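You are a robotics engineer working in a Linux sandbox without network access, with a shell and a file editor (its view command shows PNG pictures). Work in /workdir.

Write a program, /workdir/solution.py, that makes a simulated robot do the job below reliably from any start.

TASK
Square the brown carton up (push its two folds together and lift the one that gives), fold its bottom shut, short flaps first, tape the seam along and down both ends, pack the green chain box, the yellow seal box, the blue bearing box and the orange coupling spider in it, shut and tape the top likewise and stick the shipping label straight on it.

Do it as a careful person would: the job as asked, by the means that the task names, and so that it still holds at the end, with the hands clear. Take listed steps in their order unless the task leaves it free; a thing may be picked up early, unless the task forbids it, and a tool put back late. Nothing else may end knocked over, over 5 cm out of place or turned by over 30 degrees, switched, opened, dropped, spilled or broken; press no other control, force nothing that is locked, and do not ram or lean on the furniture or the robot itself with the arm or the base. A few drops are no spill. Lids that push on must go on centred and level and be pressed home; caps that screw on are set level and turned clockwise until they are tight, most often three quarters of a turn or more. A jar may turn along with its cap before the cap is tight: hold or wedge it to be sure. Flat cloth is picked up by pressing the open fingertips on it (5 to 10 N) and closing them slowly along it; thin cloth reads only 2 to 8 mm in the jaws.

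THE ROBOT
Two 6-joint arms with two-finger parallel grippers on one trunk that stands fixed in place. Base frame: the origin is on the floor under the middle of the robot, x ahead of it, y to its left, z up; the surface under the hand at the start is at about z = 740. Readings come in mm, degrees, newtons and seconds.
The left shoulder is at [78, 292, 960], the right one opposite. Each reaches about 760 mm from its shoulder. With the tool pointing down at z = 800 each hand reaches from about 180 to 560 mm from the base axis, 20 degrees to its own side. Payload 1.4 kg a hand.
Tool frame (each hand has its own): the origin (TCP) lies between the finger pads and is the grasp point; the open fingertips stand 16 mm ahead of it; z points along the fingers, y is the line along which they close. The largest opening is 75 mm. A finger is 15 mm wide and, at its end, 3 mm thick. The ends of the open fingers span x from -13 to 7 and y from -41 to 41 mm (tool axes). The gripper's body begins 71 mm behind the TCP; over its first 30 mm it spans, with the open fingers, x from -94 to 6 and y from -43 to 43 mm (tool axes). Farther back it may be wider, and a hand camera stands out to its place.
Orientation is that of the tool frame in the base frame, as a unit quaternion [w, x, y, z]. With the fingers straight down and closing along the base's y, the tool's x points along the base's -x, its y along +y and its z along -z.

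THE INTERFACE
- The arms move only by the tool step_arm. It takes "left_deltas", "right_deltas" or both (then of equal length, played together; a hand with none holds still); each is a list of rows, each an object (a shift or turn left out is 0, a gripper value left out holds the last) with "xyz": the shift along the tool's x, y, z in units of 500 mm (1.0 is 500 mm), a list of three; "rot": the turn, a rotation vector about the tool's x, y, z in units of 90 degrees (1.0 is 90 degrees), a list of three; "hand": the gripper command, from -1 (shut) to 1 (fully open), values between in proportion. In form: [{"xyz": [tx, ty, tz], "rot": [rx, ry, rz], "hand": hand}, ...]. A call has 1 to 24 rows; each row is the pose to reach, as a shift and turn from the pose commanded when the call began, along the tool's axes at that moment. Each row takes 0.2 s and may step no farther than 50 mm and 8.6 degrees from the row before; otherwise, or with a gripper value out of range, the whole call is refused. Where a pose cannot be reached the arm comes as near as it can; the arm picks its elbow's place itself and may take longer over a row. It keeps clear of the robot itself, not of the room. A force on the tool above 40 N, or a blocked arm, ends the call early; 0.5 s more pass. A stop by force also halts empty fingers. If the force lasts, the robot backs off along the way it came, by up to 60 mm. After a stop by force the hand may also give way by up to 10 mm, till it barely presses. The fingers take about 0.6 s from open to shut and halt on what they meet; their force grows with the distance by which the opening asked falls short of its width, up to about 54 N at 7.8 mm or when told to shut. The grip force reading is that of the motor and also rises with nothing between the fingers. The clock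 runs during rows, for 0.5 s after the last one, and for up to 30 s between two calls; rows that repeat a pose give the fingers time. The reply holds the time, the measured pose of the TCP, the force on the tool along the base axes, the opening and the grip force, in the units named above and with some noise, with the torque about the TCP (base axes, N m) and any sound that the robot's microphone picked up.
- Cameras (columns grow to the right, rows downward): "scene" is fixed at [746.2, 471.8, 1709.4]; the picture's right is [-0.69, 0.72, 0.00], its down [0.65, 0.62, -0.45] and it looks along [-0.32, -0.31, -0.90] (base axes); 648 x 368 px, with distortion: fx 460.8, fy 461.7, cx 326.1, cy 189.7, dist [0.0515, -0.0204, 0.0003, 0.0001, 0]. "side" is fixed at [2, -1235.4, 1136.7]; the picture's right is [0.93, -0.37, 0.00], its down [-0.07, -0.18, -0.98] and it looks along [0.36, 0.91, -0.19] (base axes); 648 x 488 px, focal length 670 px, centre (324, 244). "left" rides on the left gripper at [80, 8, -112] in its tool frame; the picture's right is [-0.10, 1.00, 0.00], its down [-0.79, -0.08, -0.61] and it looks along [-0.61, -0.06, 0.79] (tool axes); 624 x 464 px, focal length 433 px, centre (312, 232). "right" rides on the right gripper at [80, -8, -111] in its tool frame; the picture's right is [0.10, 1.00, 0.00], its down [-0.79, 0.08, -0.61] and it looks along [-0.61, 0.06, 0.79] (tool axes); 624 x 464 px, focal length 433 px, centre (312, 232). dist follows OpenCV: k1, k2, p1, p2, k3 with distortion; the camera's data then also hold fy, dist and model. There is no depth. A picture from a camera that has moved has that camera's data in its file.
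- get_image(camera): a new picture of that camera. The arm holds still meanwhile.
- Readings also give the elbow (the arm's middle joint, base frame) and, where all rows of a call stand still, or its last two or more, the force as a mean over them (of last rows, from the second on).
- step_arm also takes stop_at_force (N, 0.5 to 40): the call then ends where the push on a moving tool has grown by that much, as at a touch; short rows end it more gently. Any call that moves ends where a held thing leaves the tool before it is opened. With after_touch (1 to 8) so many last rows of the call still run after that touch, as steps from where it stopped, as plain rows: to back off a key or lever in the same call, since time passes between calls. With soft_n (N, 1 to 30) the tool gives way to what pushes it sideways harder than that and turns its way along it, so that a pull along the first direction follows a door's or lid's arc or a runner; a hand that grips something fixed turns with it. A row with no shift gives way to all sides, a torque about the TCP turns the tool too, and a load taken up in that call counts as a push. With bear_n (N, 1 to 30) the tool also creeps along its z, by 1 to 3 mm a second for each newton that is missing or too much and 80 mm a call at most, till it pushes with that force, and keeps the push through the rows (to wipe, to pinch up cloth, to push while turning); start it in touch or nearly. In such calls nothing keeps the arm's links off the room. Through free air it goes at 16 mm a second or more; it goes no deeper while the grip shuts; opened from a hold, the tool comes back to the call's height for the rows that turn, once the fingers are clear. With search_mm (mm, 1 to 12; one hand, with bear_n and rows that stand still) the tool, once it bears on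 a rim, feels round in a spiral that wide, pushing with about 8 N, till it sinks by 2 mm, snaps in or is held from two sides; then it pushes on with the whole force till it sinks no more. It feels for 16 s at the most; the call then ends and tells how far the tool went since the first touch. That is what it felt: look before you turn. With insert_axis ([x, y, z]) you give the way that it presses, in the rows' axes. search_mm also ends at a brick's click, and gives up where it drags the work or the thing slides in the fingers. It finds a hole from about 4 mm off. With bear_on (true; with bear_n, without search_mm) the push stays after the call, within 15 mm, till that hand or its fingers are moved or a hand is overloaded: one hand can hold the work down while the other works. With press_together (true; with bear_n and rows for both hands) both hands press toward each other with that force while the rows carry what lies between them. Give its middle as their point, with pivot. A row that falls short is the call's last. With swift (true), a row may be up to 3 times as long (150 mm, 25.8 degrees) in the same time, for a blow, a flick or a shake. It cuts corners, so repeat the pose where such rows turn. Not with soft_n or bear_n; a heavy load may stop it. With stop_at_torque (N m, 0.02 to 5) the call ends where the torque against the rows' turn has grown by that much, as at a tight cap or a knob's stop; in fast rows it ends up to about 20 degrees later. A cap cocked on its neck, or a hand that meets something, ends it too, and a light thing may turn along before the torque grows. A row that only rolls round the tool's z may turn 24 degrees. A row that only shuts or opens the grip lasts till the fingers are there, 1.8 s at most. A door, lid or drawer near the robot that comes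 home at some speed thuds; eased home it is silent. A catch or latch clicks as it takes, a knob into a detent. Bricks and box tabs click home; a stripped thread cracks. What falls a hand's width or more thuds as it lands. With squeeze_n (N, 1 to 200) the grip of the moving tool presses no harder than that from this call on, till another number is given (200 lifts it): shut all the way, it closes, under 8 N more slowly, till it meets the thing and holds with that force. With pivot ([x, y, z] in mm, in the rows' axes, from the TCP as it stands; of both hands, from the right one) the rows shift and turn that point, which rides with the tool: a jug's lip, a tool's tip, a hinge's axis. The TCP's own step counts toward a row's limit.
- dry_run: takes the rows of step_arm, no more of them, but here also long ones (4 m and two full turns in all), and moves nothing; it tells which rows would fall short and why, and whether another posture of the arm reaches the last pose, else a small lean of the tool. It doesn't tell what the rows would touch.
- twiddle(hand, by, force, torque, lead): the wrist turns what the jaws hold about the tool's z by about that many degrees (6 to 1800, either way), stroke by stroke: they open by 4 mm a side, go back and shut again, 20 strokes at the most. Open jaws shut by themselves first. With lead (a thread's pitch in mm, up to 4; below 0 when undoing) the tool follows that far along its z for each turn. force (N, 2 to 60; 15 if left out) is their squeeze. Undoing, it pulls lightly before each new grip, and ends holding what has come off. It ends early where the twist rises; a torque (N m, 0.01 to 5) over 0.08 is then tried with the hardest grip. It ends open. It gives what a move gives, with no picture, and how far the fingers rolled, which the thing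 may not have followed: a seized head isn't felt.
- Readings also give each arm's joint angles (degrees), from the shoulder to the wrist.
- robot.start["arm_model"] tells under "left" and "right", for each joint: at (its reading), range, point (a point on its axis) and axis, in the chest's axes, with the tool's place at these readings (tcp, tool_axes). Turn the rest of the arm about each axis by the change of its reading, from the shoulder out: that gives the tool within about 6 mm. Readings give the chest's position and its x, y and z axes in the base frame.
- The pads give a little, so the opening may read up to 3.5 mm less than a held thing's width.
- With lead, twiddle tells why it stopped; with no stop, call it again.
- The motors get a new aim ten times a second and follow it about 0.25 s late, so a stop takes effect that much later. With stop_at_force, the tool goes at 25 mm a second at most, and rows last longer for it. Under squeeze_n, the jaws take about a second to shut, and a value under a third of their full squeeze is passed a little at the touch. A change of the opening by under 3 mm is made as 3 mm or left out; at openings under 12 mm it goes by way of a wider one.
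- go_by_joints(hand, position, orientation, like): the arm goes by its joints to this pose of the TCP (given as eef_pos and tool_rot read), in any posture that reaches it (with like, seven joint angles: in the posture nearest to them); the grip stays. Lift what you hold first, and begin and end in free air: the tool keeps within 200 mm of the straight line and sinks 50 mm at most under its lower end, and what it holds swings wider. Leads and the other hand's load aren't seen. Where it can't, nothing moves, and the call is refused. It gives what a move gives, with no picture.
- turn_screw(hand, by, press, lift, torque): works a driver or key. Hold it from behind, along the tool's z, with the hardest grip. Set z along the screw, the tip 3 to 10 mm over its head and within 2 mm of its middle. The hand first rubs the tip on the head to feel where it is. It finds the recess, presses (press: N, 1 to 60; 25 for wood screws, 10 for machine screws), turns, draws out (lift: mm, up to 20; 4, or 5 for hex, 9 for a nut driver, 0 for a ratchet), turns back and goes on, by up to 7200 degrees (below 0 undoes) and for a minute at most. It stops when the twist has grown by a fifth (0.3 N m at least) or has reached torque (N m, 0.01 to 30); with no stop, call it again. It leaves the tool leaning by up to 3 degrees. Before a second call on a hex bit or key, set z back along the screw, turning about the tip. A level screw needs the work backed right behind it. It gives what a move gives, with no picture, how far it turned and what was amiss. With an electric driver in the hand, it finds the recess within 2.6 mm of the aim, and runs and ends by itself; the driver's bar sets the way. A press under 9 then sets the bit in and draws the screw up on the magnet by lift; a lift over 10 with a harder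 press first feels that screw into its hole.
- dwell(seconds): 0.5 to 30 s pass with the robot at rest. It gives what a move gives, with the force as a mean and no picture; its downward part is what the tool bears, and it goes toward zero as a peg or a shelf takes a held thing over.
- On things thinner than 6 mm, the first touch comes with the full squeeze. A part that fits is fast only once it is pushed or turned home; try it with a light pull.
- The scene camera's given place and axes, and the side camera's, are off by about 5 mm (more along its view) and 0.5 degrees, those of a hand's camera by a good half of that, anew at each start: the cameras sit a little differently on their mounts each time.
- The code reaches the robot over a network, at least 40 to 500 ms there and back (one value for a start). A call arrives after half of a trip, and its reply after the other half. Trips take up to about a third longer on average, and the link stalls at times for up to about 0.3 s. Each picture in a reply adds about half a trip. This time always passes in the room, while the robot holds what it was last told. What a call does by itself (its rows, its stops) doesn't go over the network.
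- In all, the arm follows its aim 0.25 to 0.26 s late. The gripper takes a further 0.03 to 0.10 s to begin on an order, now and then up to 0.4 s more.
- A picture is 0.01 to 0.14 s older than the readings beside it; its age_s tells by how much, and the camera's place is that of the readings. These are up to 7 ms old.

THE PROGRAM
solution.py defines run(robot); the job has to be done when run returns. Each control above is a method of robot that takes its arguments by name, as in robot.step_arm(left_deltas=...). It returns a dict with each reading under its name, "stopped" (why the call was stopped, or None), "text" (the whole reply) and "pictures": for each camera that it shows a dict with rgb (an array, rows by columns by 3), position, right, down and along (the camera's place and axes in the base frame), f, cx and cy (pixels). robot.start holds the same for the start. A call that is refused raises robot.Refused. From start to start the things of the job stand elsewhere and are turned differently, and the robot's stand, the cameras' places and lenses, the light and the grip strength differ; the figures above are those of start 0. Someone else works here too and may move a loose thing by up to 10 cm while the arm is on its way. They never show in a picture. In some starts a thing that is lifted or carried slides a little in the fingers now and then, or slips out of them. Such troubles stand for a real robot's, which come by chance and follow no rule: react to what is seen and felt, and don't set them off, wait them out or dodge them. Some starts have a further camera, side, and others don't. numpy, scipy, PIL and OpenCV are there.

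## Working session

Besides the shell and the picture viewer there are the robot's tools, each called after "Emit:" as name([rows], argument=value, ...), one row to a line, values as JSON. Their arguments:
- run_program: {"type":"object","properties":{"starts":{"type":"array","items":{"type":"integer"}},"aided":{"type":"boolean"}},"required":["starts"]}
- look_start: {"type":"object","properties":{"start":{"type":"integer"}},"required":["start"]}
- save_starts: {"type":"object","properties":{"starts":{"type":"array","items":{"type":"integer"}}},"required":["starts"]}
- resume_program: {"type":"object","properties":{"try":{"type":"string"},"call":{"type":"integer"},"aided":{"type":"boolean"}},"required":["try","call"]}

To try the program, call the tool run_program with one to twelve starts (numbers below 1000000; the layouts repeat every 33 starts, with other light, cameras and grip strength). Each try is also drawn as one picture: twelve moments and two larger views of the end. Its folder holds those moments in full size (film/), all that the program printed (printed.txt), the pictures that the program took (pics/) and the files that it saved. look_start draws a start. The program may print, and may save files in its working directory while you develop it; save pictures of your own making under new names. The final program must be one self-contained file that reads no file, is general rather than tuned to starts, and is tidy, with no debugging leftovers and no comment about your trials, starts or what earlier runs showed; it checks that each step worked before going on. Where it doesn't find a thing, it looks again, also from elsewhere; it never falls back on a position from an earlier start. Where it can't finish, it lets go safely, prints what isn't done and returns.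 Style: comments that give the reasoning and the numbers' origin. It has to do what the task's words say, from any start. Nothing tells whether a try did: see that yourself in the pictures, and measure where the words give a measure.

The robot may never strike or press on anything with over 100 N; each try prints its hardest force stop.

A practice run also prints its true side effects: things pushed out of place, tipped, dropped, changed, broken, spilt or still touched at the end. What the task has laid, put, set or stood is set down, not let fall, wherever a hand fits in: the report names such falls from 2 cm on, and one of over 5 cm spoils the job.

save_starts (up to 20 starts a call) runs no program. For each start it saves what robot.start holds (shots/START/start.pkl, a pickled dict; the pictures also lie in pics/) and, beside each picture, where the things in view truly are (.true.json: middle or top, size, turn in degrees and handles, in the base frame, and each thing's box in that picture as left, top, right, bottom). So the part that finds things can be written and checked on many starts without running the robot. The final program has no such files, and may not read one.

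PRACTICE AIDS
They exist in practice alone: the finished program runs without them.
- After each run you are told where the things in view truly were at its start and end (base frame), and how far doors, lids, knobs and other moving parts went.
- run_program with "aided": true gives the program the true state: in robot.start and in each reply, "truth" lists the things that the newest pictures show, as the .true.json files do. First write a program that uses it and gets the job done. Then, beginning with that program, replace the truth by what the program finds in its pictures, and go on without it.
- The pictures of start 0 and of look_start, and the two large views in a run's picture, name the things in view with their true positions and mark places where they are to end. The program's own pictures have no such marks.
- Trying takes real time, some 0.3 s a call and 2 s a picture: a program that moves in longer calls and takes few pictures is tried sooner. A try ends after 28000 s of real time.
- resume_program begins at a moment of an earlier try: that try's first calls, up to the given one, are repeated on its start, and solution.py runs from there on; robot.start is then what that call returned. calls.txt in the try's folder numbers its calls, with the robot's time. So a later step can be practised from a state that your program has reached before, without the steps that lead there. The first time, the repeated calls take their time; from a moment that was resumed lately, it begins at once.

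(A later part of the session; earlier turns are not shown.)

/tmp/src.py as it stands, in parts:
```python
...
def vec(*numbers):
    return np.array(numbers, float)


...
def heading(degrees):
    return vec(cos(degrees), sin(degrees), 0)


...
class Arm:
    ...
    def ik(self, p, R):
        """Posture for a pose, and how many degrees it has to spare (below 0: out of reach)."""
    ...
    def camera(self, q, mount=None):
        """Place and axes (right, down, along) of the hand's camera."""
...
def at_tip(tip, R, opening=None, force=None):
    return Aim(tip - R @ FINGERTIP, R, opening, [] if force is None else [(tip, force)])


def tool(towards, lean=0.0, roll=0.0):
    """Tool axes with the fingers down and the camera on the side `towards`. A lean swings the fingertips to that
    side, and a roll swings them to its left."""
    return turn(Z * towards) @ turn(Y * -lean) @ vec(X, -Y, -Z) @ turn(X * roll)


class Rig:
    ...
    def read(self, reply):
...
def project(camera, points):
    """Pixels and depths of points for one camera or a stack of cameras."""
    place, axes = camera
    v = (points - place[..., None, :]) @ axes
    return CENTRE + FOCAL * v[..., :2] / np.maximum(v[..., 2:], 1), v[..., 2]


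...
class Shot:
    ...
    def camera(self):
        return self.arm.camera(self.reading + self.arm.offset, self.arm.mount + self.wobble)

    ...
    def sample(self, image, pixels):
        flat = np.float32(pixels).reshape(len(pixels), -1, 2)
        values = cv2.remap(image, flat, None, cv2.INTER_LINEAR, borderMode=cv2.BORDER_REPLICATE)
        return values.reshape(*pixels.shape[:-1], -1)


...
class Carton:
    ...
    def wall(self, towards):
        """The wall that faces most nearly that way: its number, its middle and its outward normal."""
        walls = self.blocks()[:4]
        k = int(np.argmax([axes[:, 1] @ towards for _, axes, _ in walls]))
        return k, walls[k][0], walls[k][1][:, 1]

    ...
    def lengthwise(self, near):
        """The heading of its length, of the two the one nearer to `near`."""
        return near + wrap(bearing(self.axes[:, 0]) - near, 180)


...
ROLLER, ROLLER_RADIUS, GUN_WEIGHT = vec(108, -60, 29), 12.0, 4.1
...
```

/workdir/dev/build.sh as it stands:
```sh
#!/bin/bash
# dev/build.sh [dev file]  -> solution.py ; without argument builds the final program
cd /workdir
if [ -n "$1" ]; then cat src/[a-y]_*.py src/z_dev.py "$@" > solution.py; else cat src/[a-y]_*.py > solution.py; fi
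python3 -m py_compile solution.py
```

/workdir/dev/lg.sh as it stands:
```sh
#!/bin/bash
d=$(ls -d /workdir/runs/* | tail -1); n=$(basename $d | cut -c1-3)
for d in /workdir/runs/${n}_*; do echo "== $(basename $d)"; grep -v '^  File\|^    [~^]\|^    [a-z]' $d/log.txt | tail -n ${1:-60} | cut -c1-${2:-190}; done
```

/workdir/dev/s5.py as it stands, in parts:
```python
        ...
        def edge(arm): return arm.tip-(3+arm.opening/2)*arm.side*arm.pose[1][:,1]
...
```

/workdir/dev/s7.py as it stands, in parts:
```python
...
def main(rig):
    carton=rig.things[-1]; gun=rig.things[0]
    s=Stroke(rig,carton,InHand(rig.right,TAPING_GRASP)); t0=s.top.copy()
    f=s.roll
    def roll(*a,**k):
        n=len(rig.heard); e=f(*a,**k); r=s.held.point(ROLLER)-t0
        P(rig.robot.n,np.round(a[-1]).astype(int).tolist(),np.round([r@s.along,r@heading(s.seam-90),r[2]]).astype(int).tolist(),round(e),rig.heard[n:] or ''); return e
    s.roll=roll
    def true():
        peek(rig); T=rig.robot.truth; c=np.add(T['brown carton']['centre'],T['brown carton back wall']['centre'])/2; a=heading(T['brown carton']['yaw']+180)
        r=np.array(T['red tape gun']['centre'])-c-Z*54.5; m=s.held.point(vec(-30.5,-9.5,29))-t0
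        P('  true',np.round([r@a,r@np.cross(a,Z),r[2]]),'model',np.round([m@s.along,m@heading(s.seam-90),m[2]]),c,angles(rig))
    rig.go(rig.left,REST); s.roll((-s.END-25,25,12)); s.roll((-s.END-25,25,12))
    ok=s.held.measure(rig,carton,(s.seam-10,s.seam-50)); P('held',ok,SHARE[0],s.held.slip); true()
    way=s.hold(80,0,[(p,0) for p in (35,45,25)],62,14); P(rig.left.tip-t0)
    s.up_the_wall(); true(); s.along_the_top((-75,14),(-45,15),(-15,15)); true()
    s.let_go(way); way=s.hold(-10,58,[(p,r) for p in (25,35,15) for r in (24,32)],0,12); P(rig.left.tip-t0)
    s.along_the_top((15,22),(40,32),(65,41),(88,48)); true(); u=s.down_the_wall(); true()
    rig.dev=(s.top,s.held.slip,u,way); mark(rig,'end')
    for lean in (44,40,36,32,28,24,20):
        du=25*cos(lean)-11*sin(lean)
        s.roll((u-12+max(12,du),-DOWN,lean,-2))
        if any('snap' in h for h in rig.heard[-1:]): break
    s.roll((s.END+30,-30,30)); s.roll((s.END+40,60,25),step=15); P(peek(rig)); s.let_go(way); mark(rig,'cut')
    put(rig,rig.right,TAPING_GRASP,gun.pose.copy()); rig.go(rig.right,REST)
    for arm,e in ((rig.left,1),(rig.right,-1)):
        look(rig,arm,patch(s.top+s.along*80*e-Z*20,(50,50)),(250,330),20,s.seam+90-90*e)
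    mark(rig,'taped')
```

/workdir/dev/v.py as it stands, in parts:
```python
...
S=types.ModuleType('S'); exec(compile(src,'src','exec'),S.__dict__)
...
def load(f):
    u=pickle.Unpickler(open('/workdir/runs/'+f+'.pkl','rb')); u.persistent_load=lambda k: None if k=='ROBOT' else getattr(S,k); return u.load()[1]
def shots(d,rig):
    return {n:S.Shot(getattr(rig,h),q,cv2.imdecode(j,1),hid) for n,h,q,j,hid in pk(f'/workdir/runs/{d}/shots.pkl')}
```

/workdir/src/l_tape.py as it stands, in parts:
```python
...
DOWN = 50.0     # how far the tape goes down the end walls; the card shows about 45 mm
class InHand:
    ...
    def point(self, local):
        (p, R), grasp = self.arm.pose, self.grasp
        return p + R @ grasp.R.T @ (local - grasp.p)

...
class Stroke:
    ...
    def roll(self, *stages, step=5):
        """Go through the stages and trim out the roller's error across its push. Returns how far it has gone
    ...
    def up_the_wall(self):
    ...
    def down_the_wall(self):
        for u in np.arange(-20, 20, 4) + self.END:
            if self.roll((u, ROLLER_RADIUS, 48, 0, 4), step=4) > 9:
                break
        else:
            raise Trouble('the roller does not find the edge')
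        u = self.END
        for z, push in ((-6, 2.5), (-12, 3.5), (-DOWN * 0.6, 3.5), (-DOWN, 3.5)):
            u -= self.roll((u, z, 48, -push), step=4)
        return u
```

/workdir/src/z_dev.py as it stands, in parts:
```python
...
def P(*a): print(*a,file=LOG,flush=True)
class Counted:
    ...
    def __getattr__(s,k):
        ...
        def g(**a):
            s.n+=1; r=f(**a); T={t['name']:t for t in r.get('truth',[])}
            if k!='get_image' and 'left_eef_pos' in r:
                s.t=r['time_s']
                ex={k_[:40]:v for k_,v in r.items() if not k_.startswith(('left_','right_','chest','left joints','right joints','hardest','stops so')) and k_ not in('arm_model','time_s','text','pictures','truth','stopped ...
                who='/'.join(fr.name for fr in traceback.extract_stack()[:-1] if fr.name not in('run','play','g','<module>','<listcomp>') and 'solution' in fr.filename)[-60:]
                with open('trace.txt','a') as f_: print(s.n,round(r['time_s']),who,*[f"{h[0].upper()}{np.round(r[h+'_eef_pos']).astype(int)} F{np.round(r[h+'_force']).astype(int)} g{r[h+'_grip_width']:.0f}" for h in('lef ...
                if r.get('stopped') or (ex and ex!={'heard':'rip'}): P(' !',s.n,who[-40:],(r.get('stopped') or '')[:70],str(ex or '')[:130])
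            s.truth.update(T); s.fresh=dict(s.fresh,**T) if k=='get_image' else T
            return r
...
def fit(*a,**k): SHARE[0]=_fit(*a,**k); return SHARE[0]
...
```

Emit:
resume_program(try="046_start17", call=342, aided=true)

```text
start 17: the program ran to its end; ended at 671 s after 64 calls; force stops 0; side effects: none; picture: runs/048_start17/film.png
truly, at the start (base frame, mm): brown carton middle [461.0, 97.0, 742.0], turned -66.0 degrees; green chain box middle [470.0, 394.0, 752.0], turned 174.0 degrees; brown carton inside top [421.0, 79.0, 818.0], turned -66.0 degrees; yellow seal box middle [598.0, 308.0, 755.0], turned -13.0 degrees; blue bearing box middle [627.0, 459.0, 750.0], turned -10.0 degrees; orange coupling spider middle [653.0, 94.0, 749.0], turned -169.0 degrees; shipping label middle [478.0, -413.0, 815.0], turned -58.0 degrees; brown carton back bottom flap middle [442.0, -76.0, 751.0], turned to 0.0 degrees (shut 90.0, open 0.0); brown carton front bottom flap middle [380.0, 61.0, 742.0], turned to 0.0 degrees (shut 90.0, open 0.0); brown carton left bottom flap middle [371.0, 90.0, 748.0], turned to 0.0 degrees (shut 90.0, open 0.0); brown carton right bottom flap middle [458.0, -102.0, 744.0], turned to -0.0 degrees (shut 90.0, open 0.0); brown carton back wall middle [523.0, -39.0, 751.0], turned to 178.0 degrees (shut 90.0, open 0.0); brown carton left wall middle [449.0, 125.0, 748.0], turned to 2.0 degrees (shut 90.0, open 0.0); red tape gun middle [506.0, -234.0, 769.0], turned -2.0 degrees; brown carton back top flap middle [604.0, -2.0, 751.0], turned to 0.0 degrees (shut 90.0, open 0.0); brown carton left top flap middle [526.0, 160.0, 748.0], turned to 0.0 degrees (shut 90.0, open 0.0)
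truly, at the end (base frame, mm): brown carton middle [428.0, -22.0, 866.0], turned -22.0 degrees; green chain box middle [469.0, 421.0, 752.0], turned 136.0 degrees; brown carton inside top [457.0, 49.0, 911.0], turned -22.0 degrees; yellow seal box middle [542.0, 488.0, 755.0], turned 91.0 degrees; blue bearing box middle [627.0, 459.0, 750.0], turned -10.0 degrees; orange coupling spider middle [471.0, 506.0, 749.0], turned 121.0 degrees; shipping label middle [478.0, -413.0, 815.0], turned -58.0 degrees; brown carton left bottom flap middle [395.0, 73.0, 913.0], turned to 90.0 degrees (shut 90.0, open 0.0); brown carton left wall middle [360.0, 88.0, 866.0], turned to 88.4 degrees (shut 90.0, open 0.0); brown carton back bottom flap middle [475.0, 83.0, 917.0], turned to 90.3 degrees (shut 90.0, open 0.0); brown carton front bottom flap middle [443.0, 13.0, 917.0], turned to 90.3 degrees (shut 90.0, open 0.0); brown carton back wall middle [489.0, 119.0, 866.0], turned to 91.6 degrees (shut 90.0, open 0.0); brown carton right bottom flap middle [523.0, 24.0, 913.0], turned to 90.0 degrees (shut 90.0, open 0.0); brown carton left top flap middle [360.0, 88.0, 782.0], turned to 0.0 degrees (shut 90.0, open 0.0); brown carton back top flap middle [490.0, 120.0, 778.0], turned to -1.1 degrees (shut 90.0, open 0.0); brown carton right wall middle [558.0, 9.0, 866.0], turned to 88.4 degrees (shut 90.0, open 0.0)
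truly, parts that move: brown carton back bottom flap turns from 90 (shut) to 0 (open) degrees: 0 at the start, 0 to 90.3 on the way, 90.3 at the end; brown carton front bottom flap turns from 90 (shut) to 0 (open) degrees: 0 at the start, 0 to 90.4 on the way, 90.3 at the end; brown carton left bottom flap turns from 90 (shut) to 0 (open) degrees: 0 at the start, 0 to 91 on the way, 90 at the end; brown carton right bottom flap turns from 90 (shut) to 0 (open) degrees: -0 at the start, -0 to 90.4 on the way, 90 at the end; brown carton back wall turns from 90 (shut) to 0 (open) degrees: 178 at the start, 91.6 to 178 on the way, 91.6 at the end; brown carton left wall turns from 90 (shut) to 0 (open) degrees: 2 at the start, 2 to 88.4 on the way, 88.4 at the end; brown carton back top flap turns from 90 (shut) to 0 (open) degrees: 0 at the start, -5.7 to 1.6 on the way, -1.1 at the end; brown carton left top flap turns from 90 (shut) to 0 (open) degrees: 0 at the start, 0 to 0 on the way, 0 at the end
```

```bash
cd /workdir && dev/lg.sh 70 170
```

```text
== 048_start17
344 [-145, 25, 12] [-143, -1, 25] 0 
345 [-145, 25, 12] [-145, 1, 29] 0 
held True 0.7554438860971524 [-1.1  4.8  2.7 -0.1  1.1 -1.7]
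  true [-164.    0.  178.] model [-162.    2.  174.] [459.5  52.5 866. ] bbf=50 fbf=50 lbf=88 lw=88 rbf=88
[-84.4  36.9 -10.8]
356 [-145, -50, 12] [-146, 0, -51] 0 
357 [-130, -50, 12] [-130, 0, -51] 0 
358 [-120, -50, 12, 4] [-119, 0, -51] -4 ['rip']
359 [-120, -25, 12, 4] [-119, 3, -26] -4 ['rip']
360 [-120, -4, 12, 4] [-119, 2, -4] -4 ['rip']
361 [-94, 12, 13, 0, 4] [-87, -4, 6] 5 ['rip']
  true [-110.    2.  158.] model [-109.   -3.  152.] [457.5  46.5 866. ] bbf=90 btf=-3 fbf=90 ftf=4 lbf=90 lw=88 rbf=90
363 [-75, 12, 14, 0, 4] [-76, -2, 6] 6 
 ! 364 main/along_the_top/roll/roll/move  {'heard': 'rip, rip'}
364 [-45, 12, 15, 0, 4] [-50, 3, 6] 0 ['rip, rip']
365 [-15, 12, 15, 0, 4] [-18, 1, 6] 0 ['rip']
  true [-30.   5. 160.] model [-28.   1. 153.] [457.5  46.5 866. ] bbf=90 btf=-3 fbf=90 ftf=4 lbf=90 lw=88 rbf=90
[26.7 49.4 -5.4]
 ! 374 main/along_the_top/roll/roll/move  {'heard': 'rip, rip'}
374 [15, 12, 22, 0, 4] [19, 0, 6] -1 ['rip, rip']
375 [40, 12, 32, 0, 4] [44, -1, 6] -1 ['rip']
376 [65, 12, 41, 0, 4] [69, 0, 7] -2 ['rip']
 ! 377 main/along_the_top/roll/roll/move  {'heard': 'rip, rip'}
377 [88, 12, 48, 0, 4] [91, -2, 7] -1 ['rip, rip']
  true [163.   4. 144.] model [160.  -2. 137.] [457.5  44.5 866. ] bbf=90 btf=-4 fbf=90 ftf=4 lbf=90 lw=88 rbf=90
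379 [100, 12, 48, 0, 4] [104, 0, 7] 0 
380 [104, 12, 48, 0, 4] [120, -11, -14] 22 
381 [120, -6, 48, -2] [111, 0, -1] 7 
382 [113, -12, 48, -4] [104, 10, 3] 7 
383 [107, -30, 48, -4] [101, 23, 2] 3 
384 [104, -50, 48, -4] [103, 32, 0] -2 
  true [183.  12. 136.] model [176.   6. 126.] [457.5  44.5 866. ] bbf=90 btf=-4 fbf=90 ftf=4 lbf=90 lw=88 rbf=90
MARK end 386 t=633 real=119
387 [106, -50, 44, -2] [104, 32, 0] 0 
388 [106, -50, 40, -2] [105, 31, 0] -1 
 ! 389 main/roll/roll/move  {'heard': 'snap'}
389 [108, -50, 36, -2] [115, 13, -31] -9 ['snap']
390 [150, -30, 30] [160, -26, -63] 0 
391 [160, 60, 25] [168, -6, 34] 0 
[426 -28 866] bbf=90 btf=-6 fbf=90 ftf=4 lbf=90 lw=88 rbf=90
MARK cut 394 t=645 real=135
   put 402 [ 634.5 -431.2  -70.4]
Traceback (most recent call last):
<run_path>.Trouble: the right camera finds no view

MARK crash 406 t=671 real=163
```

```bash
cd /workdir/runs/048_start17; ls pics | grep png | tr '\n' ' '; python3 - <<'E'
import cv2,glob,numpy as np
F=sorted(glob.glob('pics/*left.png'))
a=cv2.imread(F[-1]); b=cv2.imread(sorted(glob.glob('film/*.png'))[-1]); print(b.shape)
b=cv2.resize(b[70:250,250:480],None,fx=464/180,fy=464/180,interpolation=cv2.INTER_CUBIC)
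cv2.imwrite('/tmp/m.png',np.hstack([a,b[:464]]))
E
```

```text
400_left.png 402_left.png 403_scene.png 415_scene.png 419_scene.png 431_scene.png 438_scene.png 445_scene.png 458_left.png (400, 640, 3)
```

View /tmp/m.png

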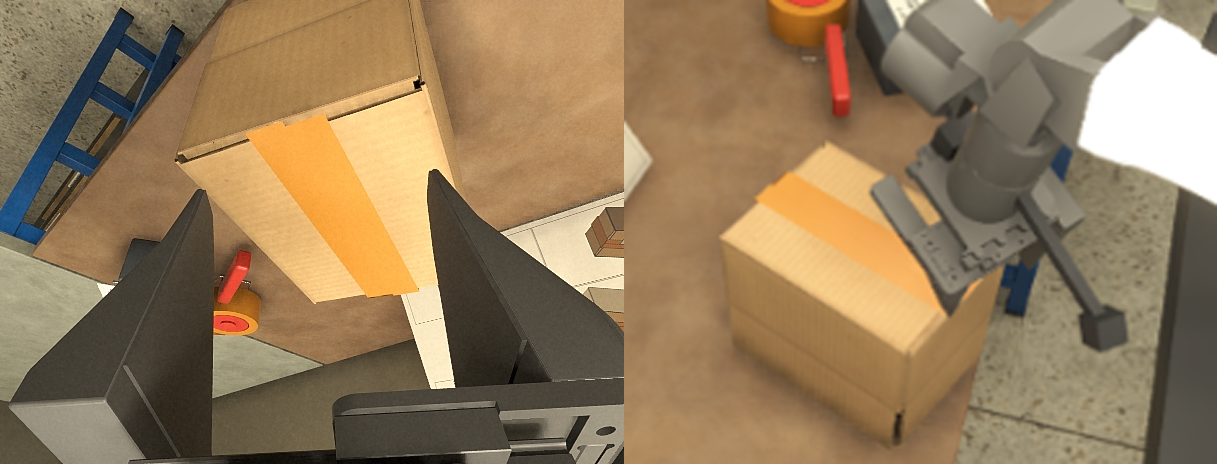

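```bash
cd /workdir && python3 - <<'E'
s=open('src/l_tape.py').read()
a=s.index("        u = self.END\n")
s=s[:a]+'''        # Pushed at the wall, the leaning gun rides up by some 10 mm, and must not get back on the edge.
        u = self.END - 3
        self.roll((u + 5, -18, 48), step=4)
        for z, push in ((-18, 2.5), (-20, 3.5), (-DOWN * 0.7, 3.5), (-DOWN, 3.5)):
            u -= self.roll((u, z, 48, -push), step=4)
        return u
'''
open('src/l_tape.py','w').write(s)
s=open('dev/s7.py').read()
s=s.replace("for arm,e in ((rig.left,1),(rig.right,-1)):","for arm,e in ((rig.left,1),):")
s=s.replace("def roll(*a,**k):\n        n=len(rig.heard); e=f(*a,**k); r=s.held.point(ROLLER)-t0\n        P(","def roll(*a,**k):\n        n=len(rig.heard); e=f(*a,**k); r=s.held.point(ROLLER)-t0\n        if a[-1][0]>80: P(")
s=s.replace("); return e","\n        return e").replace("or ''\n","or '')\n")
s=s.replace("s.up_the_wall(); true();","s.up_the_wall();").replace("(-15,15)); true()","(-15,15))")
open('dev/s7.py','w').write(s)
E
sed -i "s/ex!={'heard':'rip'}/not(list(ex)==['heard'] and set(ex['heard'].split(', '))<={'rip','snap'})/" src/z_dev.py; dev/build.sh dev/s7.py
```

```text
(no output)
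```

Emit:
resume_program(try="046_start17", call=342, aided=true)

```text
start 17: the program ran to its end; ended at 663 s after 58 calls; force stops 0; side effects: none; picture: runs/049_start17/film.png
truly, at the start (base frame, mm): brown carton middle [461.0, 97.0, 742.0], turned -66.0 degrees; green chain box middle [470.0, 394.0, 752.0], turned 174.0 degrees; brown carton inside top [421.0, 79.0, 818.0], turned -66.0 degrees; yellow seal box middle [598.0, 308.0, 755.0], turned -13.0 degrees; blue bearing box middle [627.0, 459.0, 750.0], turned -10.0 degrees; orange coupling spider middle [653.0, 94.0, 749.0], turned -169.0 degrees; shipping label middle [478.0, -413.0, 815.0], turned -58.0 degrees; brown carton back bottom flap middle [442.0, -76.0, 751.0], turned to 0.0 degrees (shut 90.0, open 0.0); brown carton front bottom flap middle [380.0, 61.0, 742.0], turned to 0.0 degrees (shut 90.0, open 0.0); brown carton left bottom flap middle [371.0, 90.0, 748.0], turned to 0.0 degrees (shut 90.0, open 0.0); brown carton right bottom flap middle [458.0, -102.0, 744.0], turned to -0.0 degrees (shut 90.0, open 0.0); brown carton back wall middle [523.0, -39.0, 751.0], turned to 178.0 degrees (shut 90.0, open 0.0); brown carton left wall middle [449.0, 125.0, 748.0], turned to 2.0 degrees (shut 90.0, open 0.0); red tape gun middle [506.0, -234.0, 769.0], turned -2.0 degrees; brown carton back top flap middle [604.0, -2.0, 751.0], turned to 0.0 degrees (shut 90.0, open 0.0); brown carton left top flap middle [526.0, 160.0, 748.0], turned to 0.0 degrees (shut 90.0, open 0.0)
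truly, at the end (base frame, mm): brown carton middle [429.0, -23.0, 866.0], turned -22.0 degrees; green chain box middle [469.0, 421.0, 752.0], turned 136.0 degrees; brown carton inside top [457.0, 48.0, 911.0], turned -22.0 degrees; yellow seal box middle [542.0, 488.0, 755.0], turned 91.0 degrees; blue bearing box middle [627.0, 459.0, 750.0], turned -10.0 degrees; orange coupling spider middle [471.0, 506.0, 749.0], turned 121.0 degrees; shipping label middle [478.0, -413.0, 815.0], turned -58.0 degrees; brown carton left bottom flap middle [395.0, 72.0, 913.0], turned to 90.0 degrees (shut 90.0, open 0.0); brown carton left wall middle [360.0, 87.0, 866.0], turned to 88.4 degrees (shut 90.0, open 0.0); brown carton back bottom flap middle [475.0, 83.0, 917.0], turned to 90.3 degrees (shut 90.0, open 0.0); brown carton front bottom flap middle [443.0, 12.0, 917.0], turned to 90.3 degrees (shut 90.0, open 0.0); brown carton back wall middle [489.0, 118.0, 866.0], turned to 91.6 degrees (shut 90.0, open 0.0); brown carton right bottom flap middle [523.0, 23.0, 913.0], turned to 90.0 degrees (shut 90.0, open 0.0); brown carton left top flap middle [360.0, 87.0, 782.0], turned to 0.0 degrees (shut 90.0, open 0.0); brown carton back top flap middle [490.0, 119.0, 778.0], turned to -1.2 degrees (shut 90.0, open 0.0); brown carton right wall middle [558.0, 8.0, 866.0], turned to 88.4 degrees (shut 90.0, open 0.0)
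truly, parts that move: brown carton back bottom flap turns from 90 (shut) to 0 (open) degrees: 0 at the start, 0 to 90.3 on the way, 90.3 at the end; brown carton front bottom flap turns from 90 (shut) to 0 (open) degrees: 0 at the start, 0 to 90.4 on the way, 90.3 at the end; brown carton left bottom flap turns from 90 (shut) to 0 (open) degrees: 0 at the start, 0 to 90.1 on the way, 90 at the end; brown carton right bottom flap turns from 90 (shut) to 0 (open) degrees: -0 at the start, -0 to 90.3 on the way, 90 at the end; brown carton back wall turns from 90 (shut) to 0 (open) degrees: 178 at the start, 91.6 to 178 on the way, 91.6 at the end; brown carton left wall turns from 90 (shut) to 0 (open) degrees: 2 at the start, 2 to 88.4 on the way, 88.4 at the end; brown carton back top flap turns from 90 (shut) to 0 (open) degrees: 0 at the start, -4.1 to 1.6 on the way, -1.2 at the end; brown carton left top flap turns from 90 (shut) to 0 (open) degrees: 0 at the start, 0 to 0 on the way, 0 at the end
```

```bash
cd /workdir && dev/lg.sh 70 170; cp $(ls runs/049_start17/pics/*left.png | tail -1) /tmp/m.png
```

```text
== 049_start17
held True 0.7663865546218488 [-1.7  4.   2.1  0.   1.  -1.4]
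  true [-164.    0.  178.] model [-163.    1.  174.] [459.5  52.5 866. ] bbf=50 fbf=50 lbf=88 lw=88 rbf=88
[-83.3  35.8  -9.6]
 ! 365 main/let_go/move  {'left hand out of reach, approached as fa': 'row 10 (row 10: the arm would meet the other arm; short by 5.0 mm and 0.0 degrees)'}
[28.6 50.3 -5.4]
373 [88, 12, 48, 0, 4] [93, -4, 7] -1 ['rip, rip']
  true [166.   0. 142.] model [163.  -5. 136.] [457.5  45.5 866. ] bbf=90 btf=-4 fbf=90 lbf=90 lw=88 rbf=90
375 [100, 12, 48, 0, 4] [115, -7, -9] 16 
376 [122, -18, 48] [123, 2, -22] 0 
377 [117, -18, 48, -2] [112, -1, -18] 3 
378 [114, -20, 48, -4] [110, 1, -20] 1 ['rip']
379 [113, -35, 48, -4] [110, 1, -31] 0 ['rip']
380 [113, -50, 48, -4] [110, 1, -48] 0 ['rip']
  true [186.   6.  88.] model [177.  -1.  84.] [457.5  44.5 866. ] bbf=90 btf=-4 fbf=90 lbf=90 lw=88 rbf=90
MARK end 382 t=629 real=126
383 [113, -50, 44, -2] [112, 2, -51] -1 ['snap']
384 [150, -30, 30] [147, 3, -30] 0 
385 [160, 60, 25] [160, 2, 61] 0 
[427 -26 866] bbf=90 btf=-4 fbf=90 lbf=90 lw=88 rbf=90
MARK cut 388 t=639 real=140
   put 396 [ 634.5 -431.2  -70.4]
MARK taped 400 t=662 real=164
```

View /tmp/m.png

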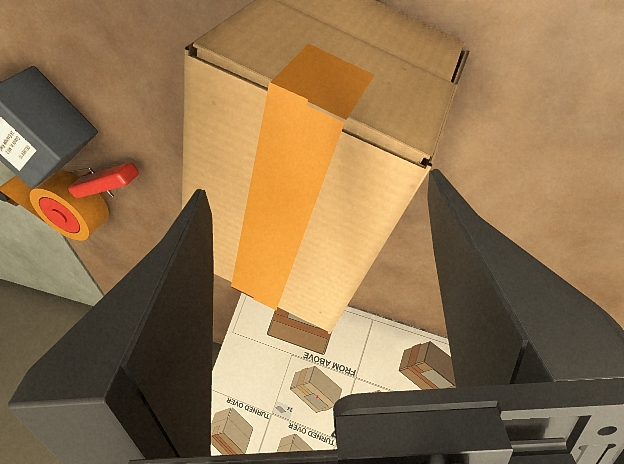

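```bash
cd /workdir
cd dev; cat > t8.py <<'E'
from v import *
rig=load('049_start17/taped'); sh=shots('049_start17',rig); s=list(sh.values())[-1]; c=rig.things[-1]; c.flaps[:4]=90
print(S.fit([s],c,[(c.pose,S.vec(8,8,4)),(s.wobble,2*S.WOBBLE)],(16,12,8,5,3,3)),c.pose)
a=S.heading(c.lengthwise(160)); l=np.cross(a,S.Z); top=c.middle+S.Z*53.9
def hue(p): return s.sample(s.hues,S.project(s.camera,np.array(p))[0][None])[0]
np.set_printoptions(precision=2)
for u in (-100,-50,0,50,100): print(u,hue([top+a*u+l*v for v in (-45,0,45)]).round(2).tolist())
zs=np.arange(2,70,4); H=hue([top+a*108.4-S.Z*z for z in zs]); B=hue([top+a*108.4-S.Z*z+l*45 for z in zs]); print(*[(int(z),round(float(h[1]-b[1]),2),round(float(h[2]-b[2]),2)) for z,h,b in zip(zs,H,B)])
E
python3 t8.py
```

```text
0.6363636363636364 [445.4  41.7  67.3]
-100 [[-1.12, -0.06, 0.02], [0.02, 0.35, 0.94], [0.17, -0.2, -0.04]]
-50 [[0.13, -0.09, 0.0], [-0.01, 0.38, 1.06], [0.25, -0.1, 0.1]]
0 [[0.13, -0.03, 0.17], [-0.01, 0.39, 1.07], [0.27, -0.09, 0.09]]
50 [[0.1, -0.0, 0.18], [-0.05, 0.42, 1.12], [0.17, -0.0, 0.17]]
100 [[0.09, -0.01, 0.19], [0.03, 0.37, 0.91], [0.22, -0.07, 0.06]]
(2, 0.31, 0.55) (6, 0.55, 1.27) (10, 0.53, 1.09) (14, 0.56, 1.0) (18, 0.54, 1.0) (22, 0.52, 1.1) (26, 0.53, 1.06) (30, 0.53, 1.05) (34, 0.52, 1.04) (38, 0.54, 1.13) (42, 0.53, 1.05) (46, 0.52, 1.01) (50, 0.51, 1.0) (54, 0.53, 0.98) (58, 0.51, 0.95) (62, 0.26, 0.36) (66, -0.01, -0.01)
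```

```bash
cd /workdir && sed -n 120,165p src/f_survey.py && cat > dev/t9.py <<'E'
from v import *
rig=load('049_start17/taped'); rig.fixtures=rig.fixtures[:3]; rig.things=[]; V=S.vec; a=rig.left
def sp(x,y,tw,lean,ahead,z,roll=20):
    r=[]
    for side in (1,-1):
        c=V(x,y,z)+S.heading(tw)*ahead
        L=[S.at_tip(c+S.heading(tw+90)*side*30,S.tool(tw,lean,roll*side)),S.at_tip(c+S.Z*30,S.tool(tw,lean)),S.at_tip(V(*c[:2],965),S.tool(tw,lean))]
        r+=[a.ik(l.p,l.R)[1] for l in L]
    return np.array(r)
for x in (390,420,445):
  for y in (100,160,220,280):
    best=max(((min(sp(x,y,tw,15,24,768).min(),sp(x,y,tw,8,14,795).min()),tw) for tw in range(-180,180,5)))
    print(x,y,np.round(best),sp(x,y,best[1],15,24,768).round())
E
cd dev; python3 t9.py
```

```text
def survey(rig):
    """Calibrate the arms and find everything. Till then, the hands keep high and away from the card's place."""
    stand = rig.fixtures
    rig.fixtures = stand + [Box((500, 0, 770), (400, 700, 60)), Box((850, 50, 900), (240, 320, 170))]
    for _ in range(3):
        for arm in rig.arms:
            arm.offset, arm.seat, arm.mount = np.zeros((3, 6))
        shots = overview(rig, rig.left) + overview(rig, rig.right)
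        carton = spot_flat_carton(shots)
        more = calibrate(rig, carton)
        if more:
            break
    else:
        raise Trouble('the flat carton was not found')
    rig.bench = Bench(*bench_edges(shots + more))
    rig.fixtures = stand + card_boxes(shots + more)
    # The tape roll is as orange as the spider, so the gun comes first.
    for thing in map(Thing, ('tape gun', 'label feeder', *GOODS)):
        thing.spot(shots + more, BENCH, vacant(rig, BENCH, thing, rig.things))
        rig.things.append(thing)
    rig.things.append(carton)


def sight(rig, thing, shot):
    """Find a thing in one picture, within 150 mm of where it was; it keeps its old pose if that fails."""
    before = thing.pose.copy()
    plan = Plan(before[:2] - 300, before[:2] + 300, 3.0)
    near = norm(plan.xy - before[:2]) < 150
    # Only the gun and the card can be taken for something else.
    known = [other for other in rig.things if other.name == 'tape gun']
    if thing.spot([shot], plan, near & vacant(rig, plan, thing, known)) > 0.2 and thing.pin([shot]) > 0.52:
        return True
    thing.pose[:] = before
    return False


def find(rig, arm, thing):
    """Look for a thing where it was, from farther each time, and then all over the bench."""
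    for distance in ((240, 340), (300, 400), (400, 520), None, (260, 400), (400, 520)):
        if distance is None:
            thing.spot(overview(rig, rig.other(arm)) + overview(rig, arm), BENCH, vacant(rig, BENCH, thing, rig.things[:1]))
        elif sight(rig, thing, look(rig, arm, thing.points(), distance, 60)):
            return
    raise Trouble(f'the {thing.name} was not found')
390 100 [  10. -100.] [10. 16. 14. 23. 16. 14.]
390 160 [ 12. -95.] [14. 20. 15. 26. 20. 15.]
390 220 [ 13. -85.] [14. 20. 16. 26. 20. 16.]
390 280 [ 13. -75.] [15. 21. 16. 27. 21. 16.]
420 100 [ 8. 40.] [22. 16. 12. 10. 16. 12.]
420 160 [ 10. -90.] [10. 16. 14. 23. 16. 14.]
420 220 [11. 60.] [26. 21. 14. 15. 21. 14.]
420 280 [ 12. -75.] [14. 20. 15. 26. 20. 15.]
445 100 [ 6. 40.] [20. 14. 10.  8. 14. 10.]
445 160 [ 8. 50.] [23. 17. 12. 11. 17. 12.]
445 220 [ 10. -80.] [10. 16. 14. 22. 16. 14.]
445 280 [ 10. -75.] [14. 20. 13. 26. 20. 13.]
```

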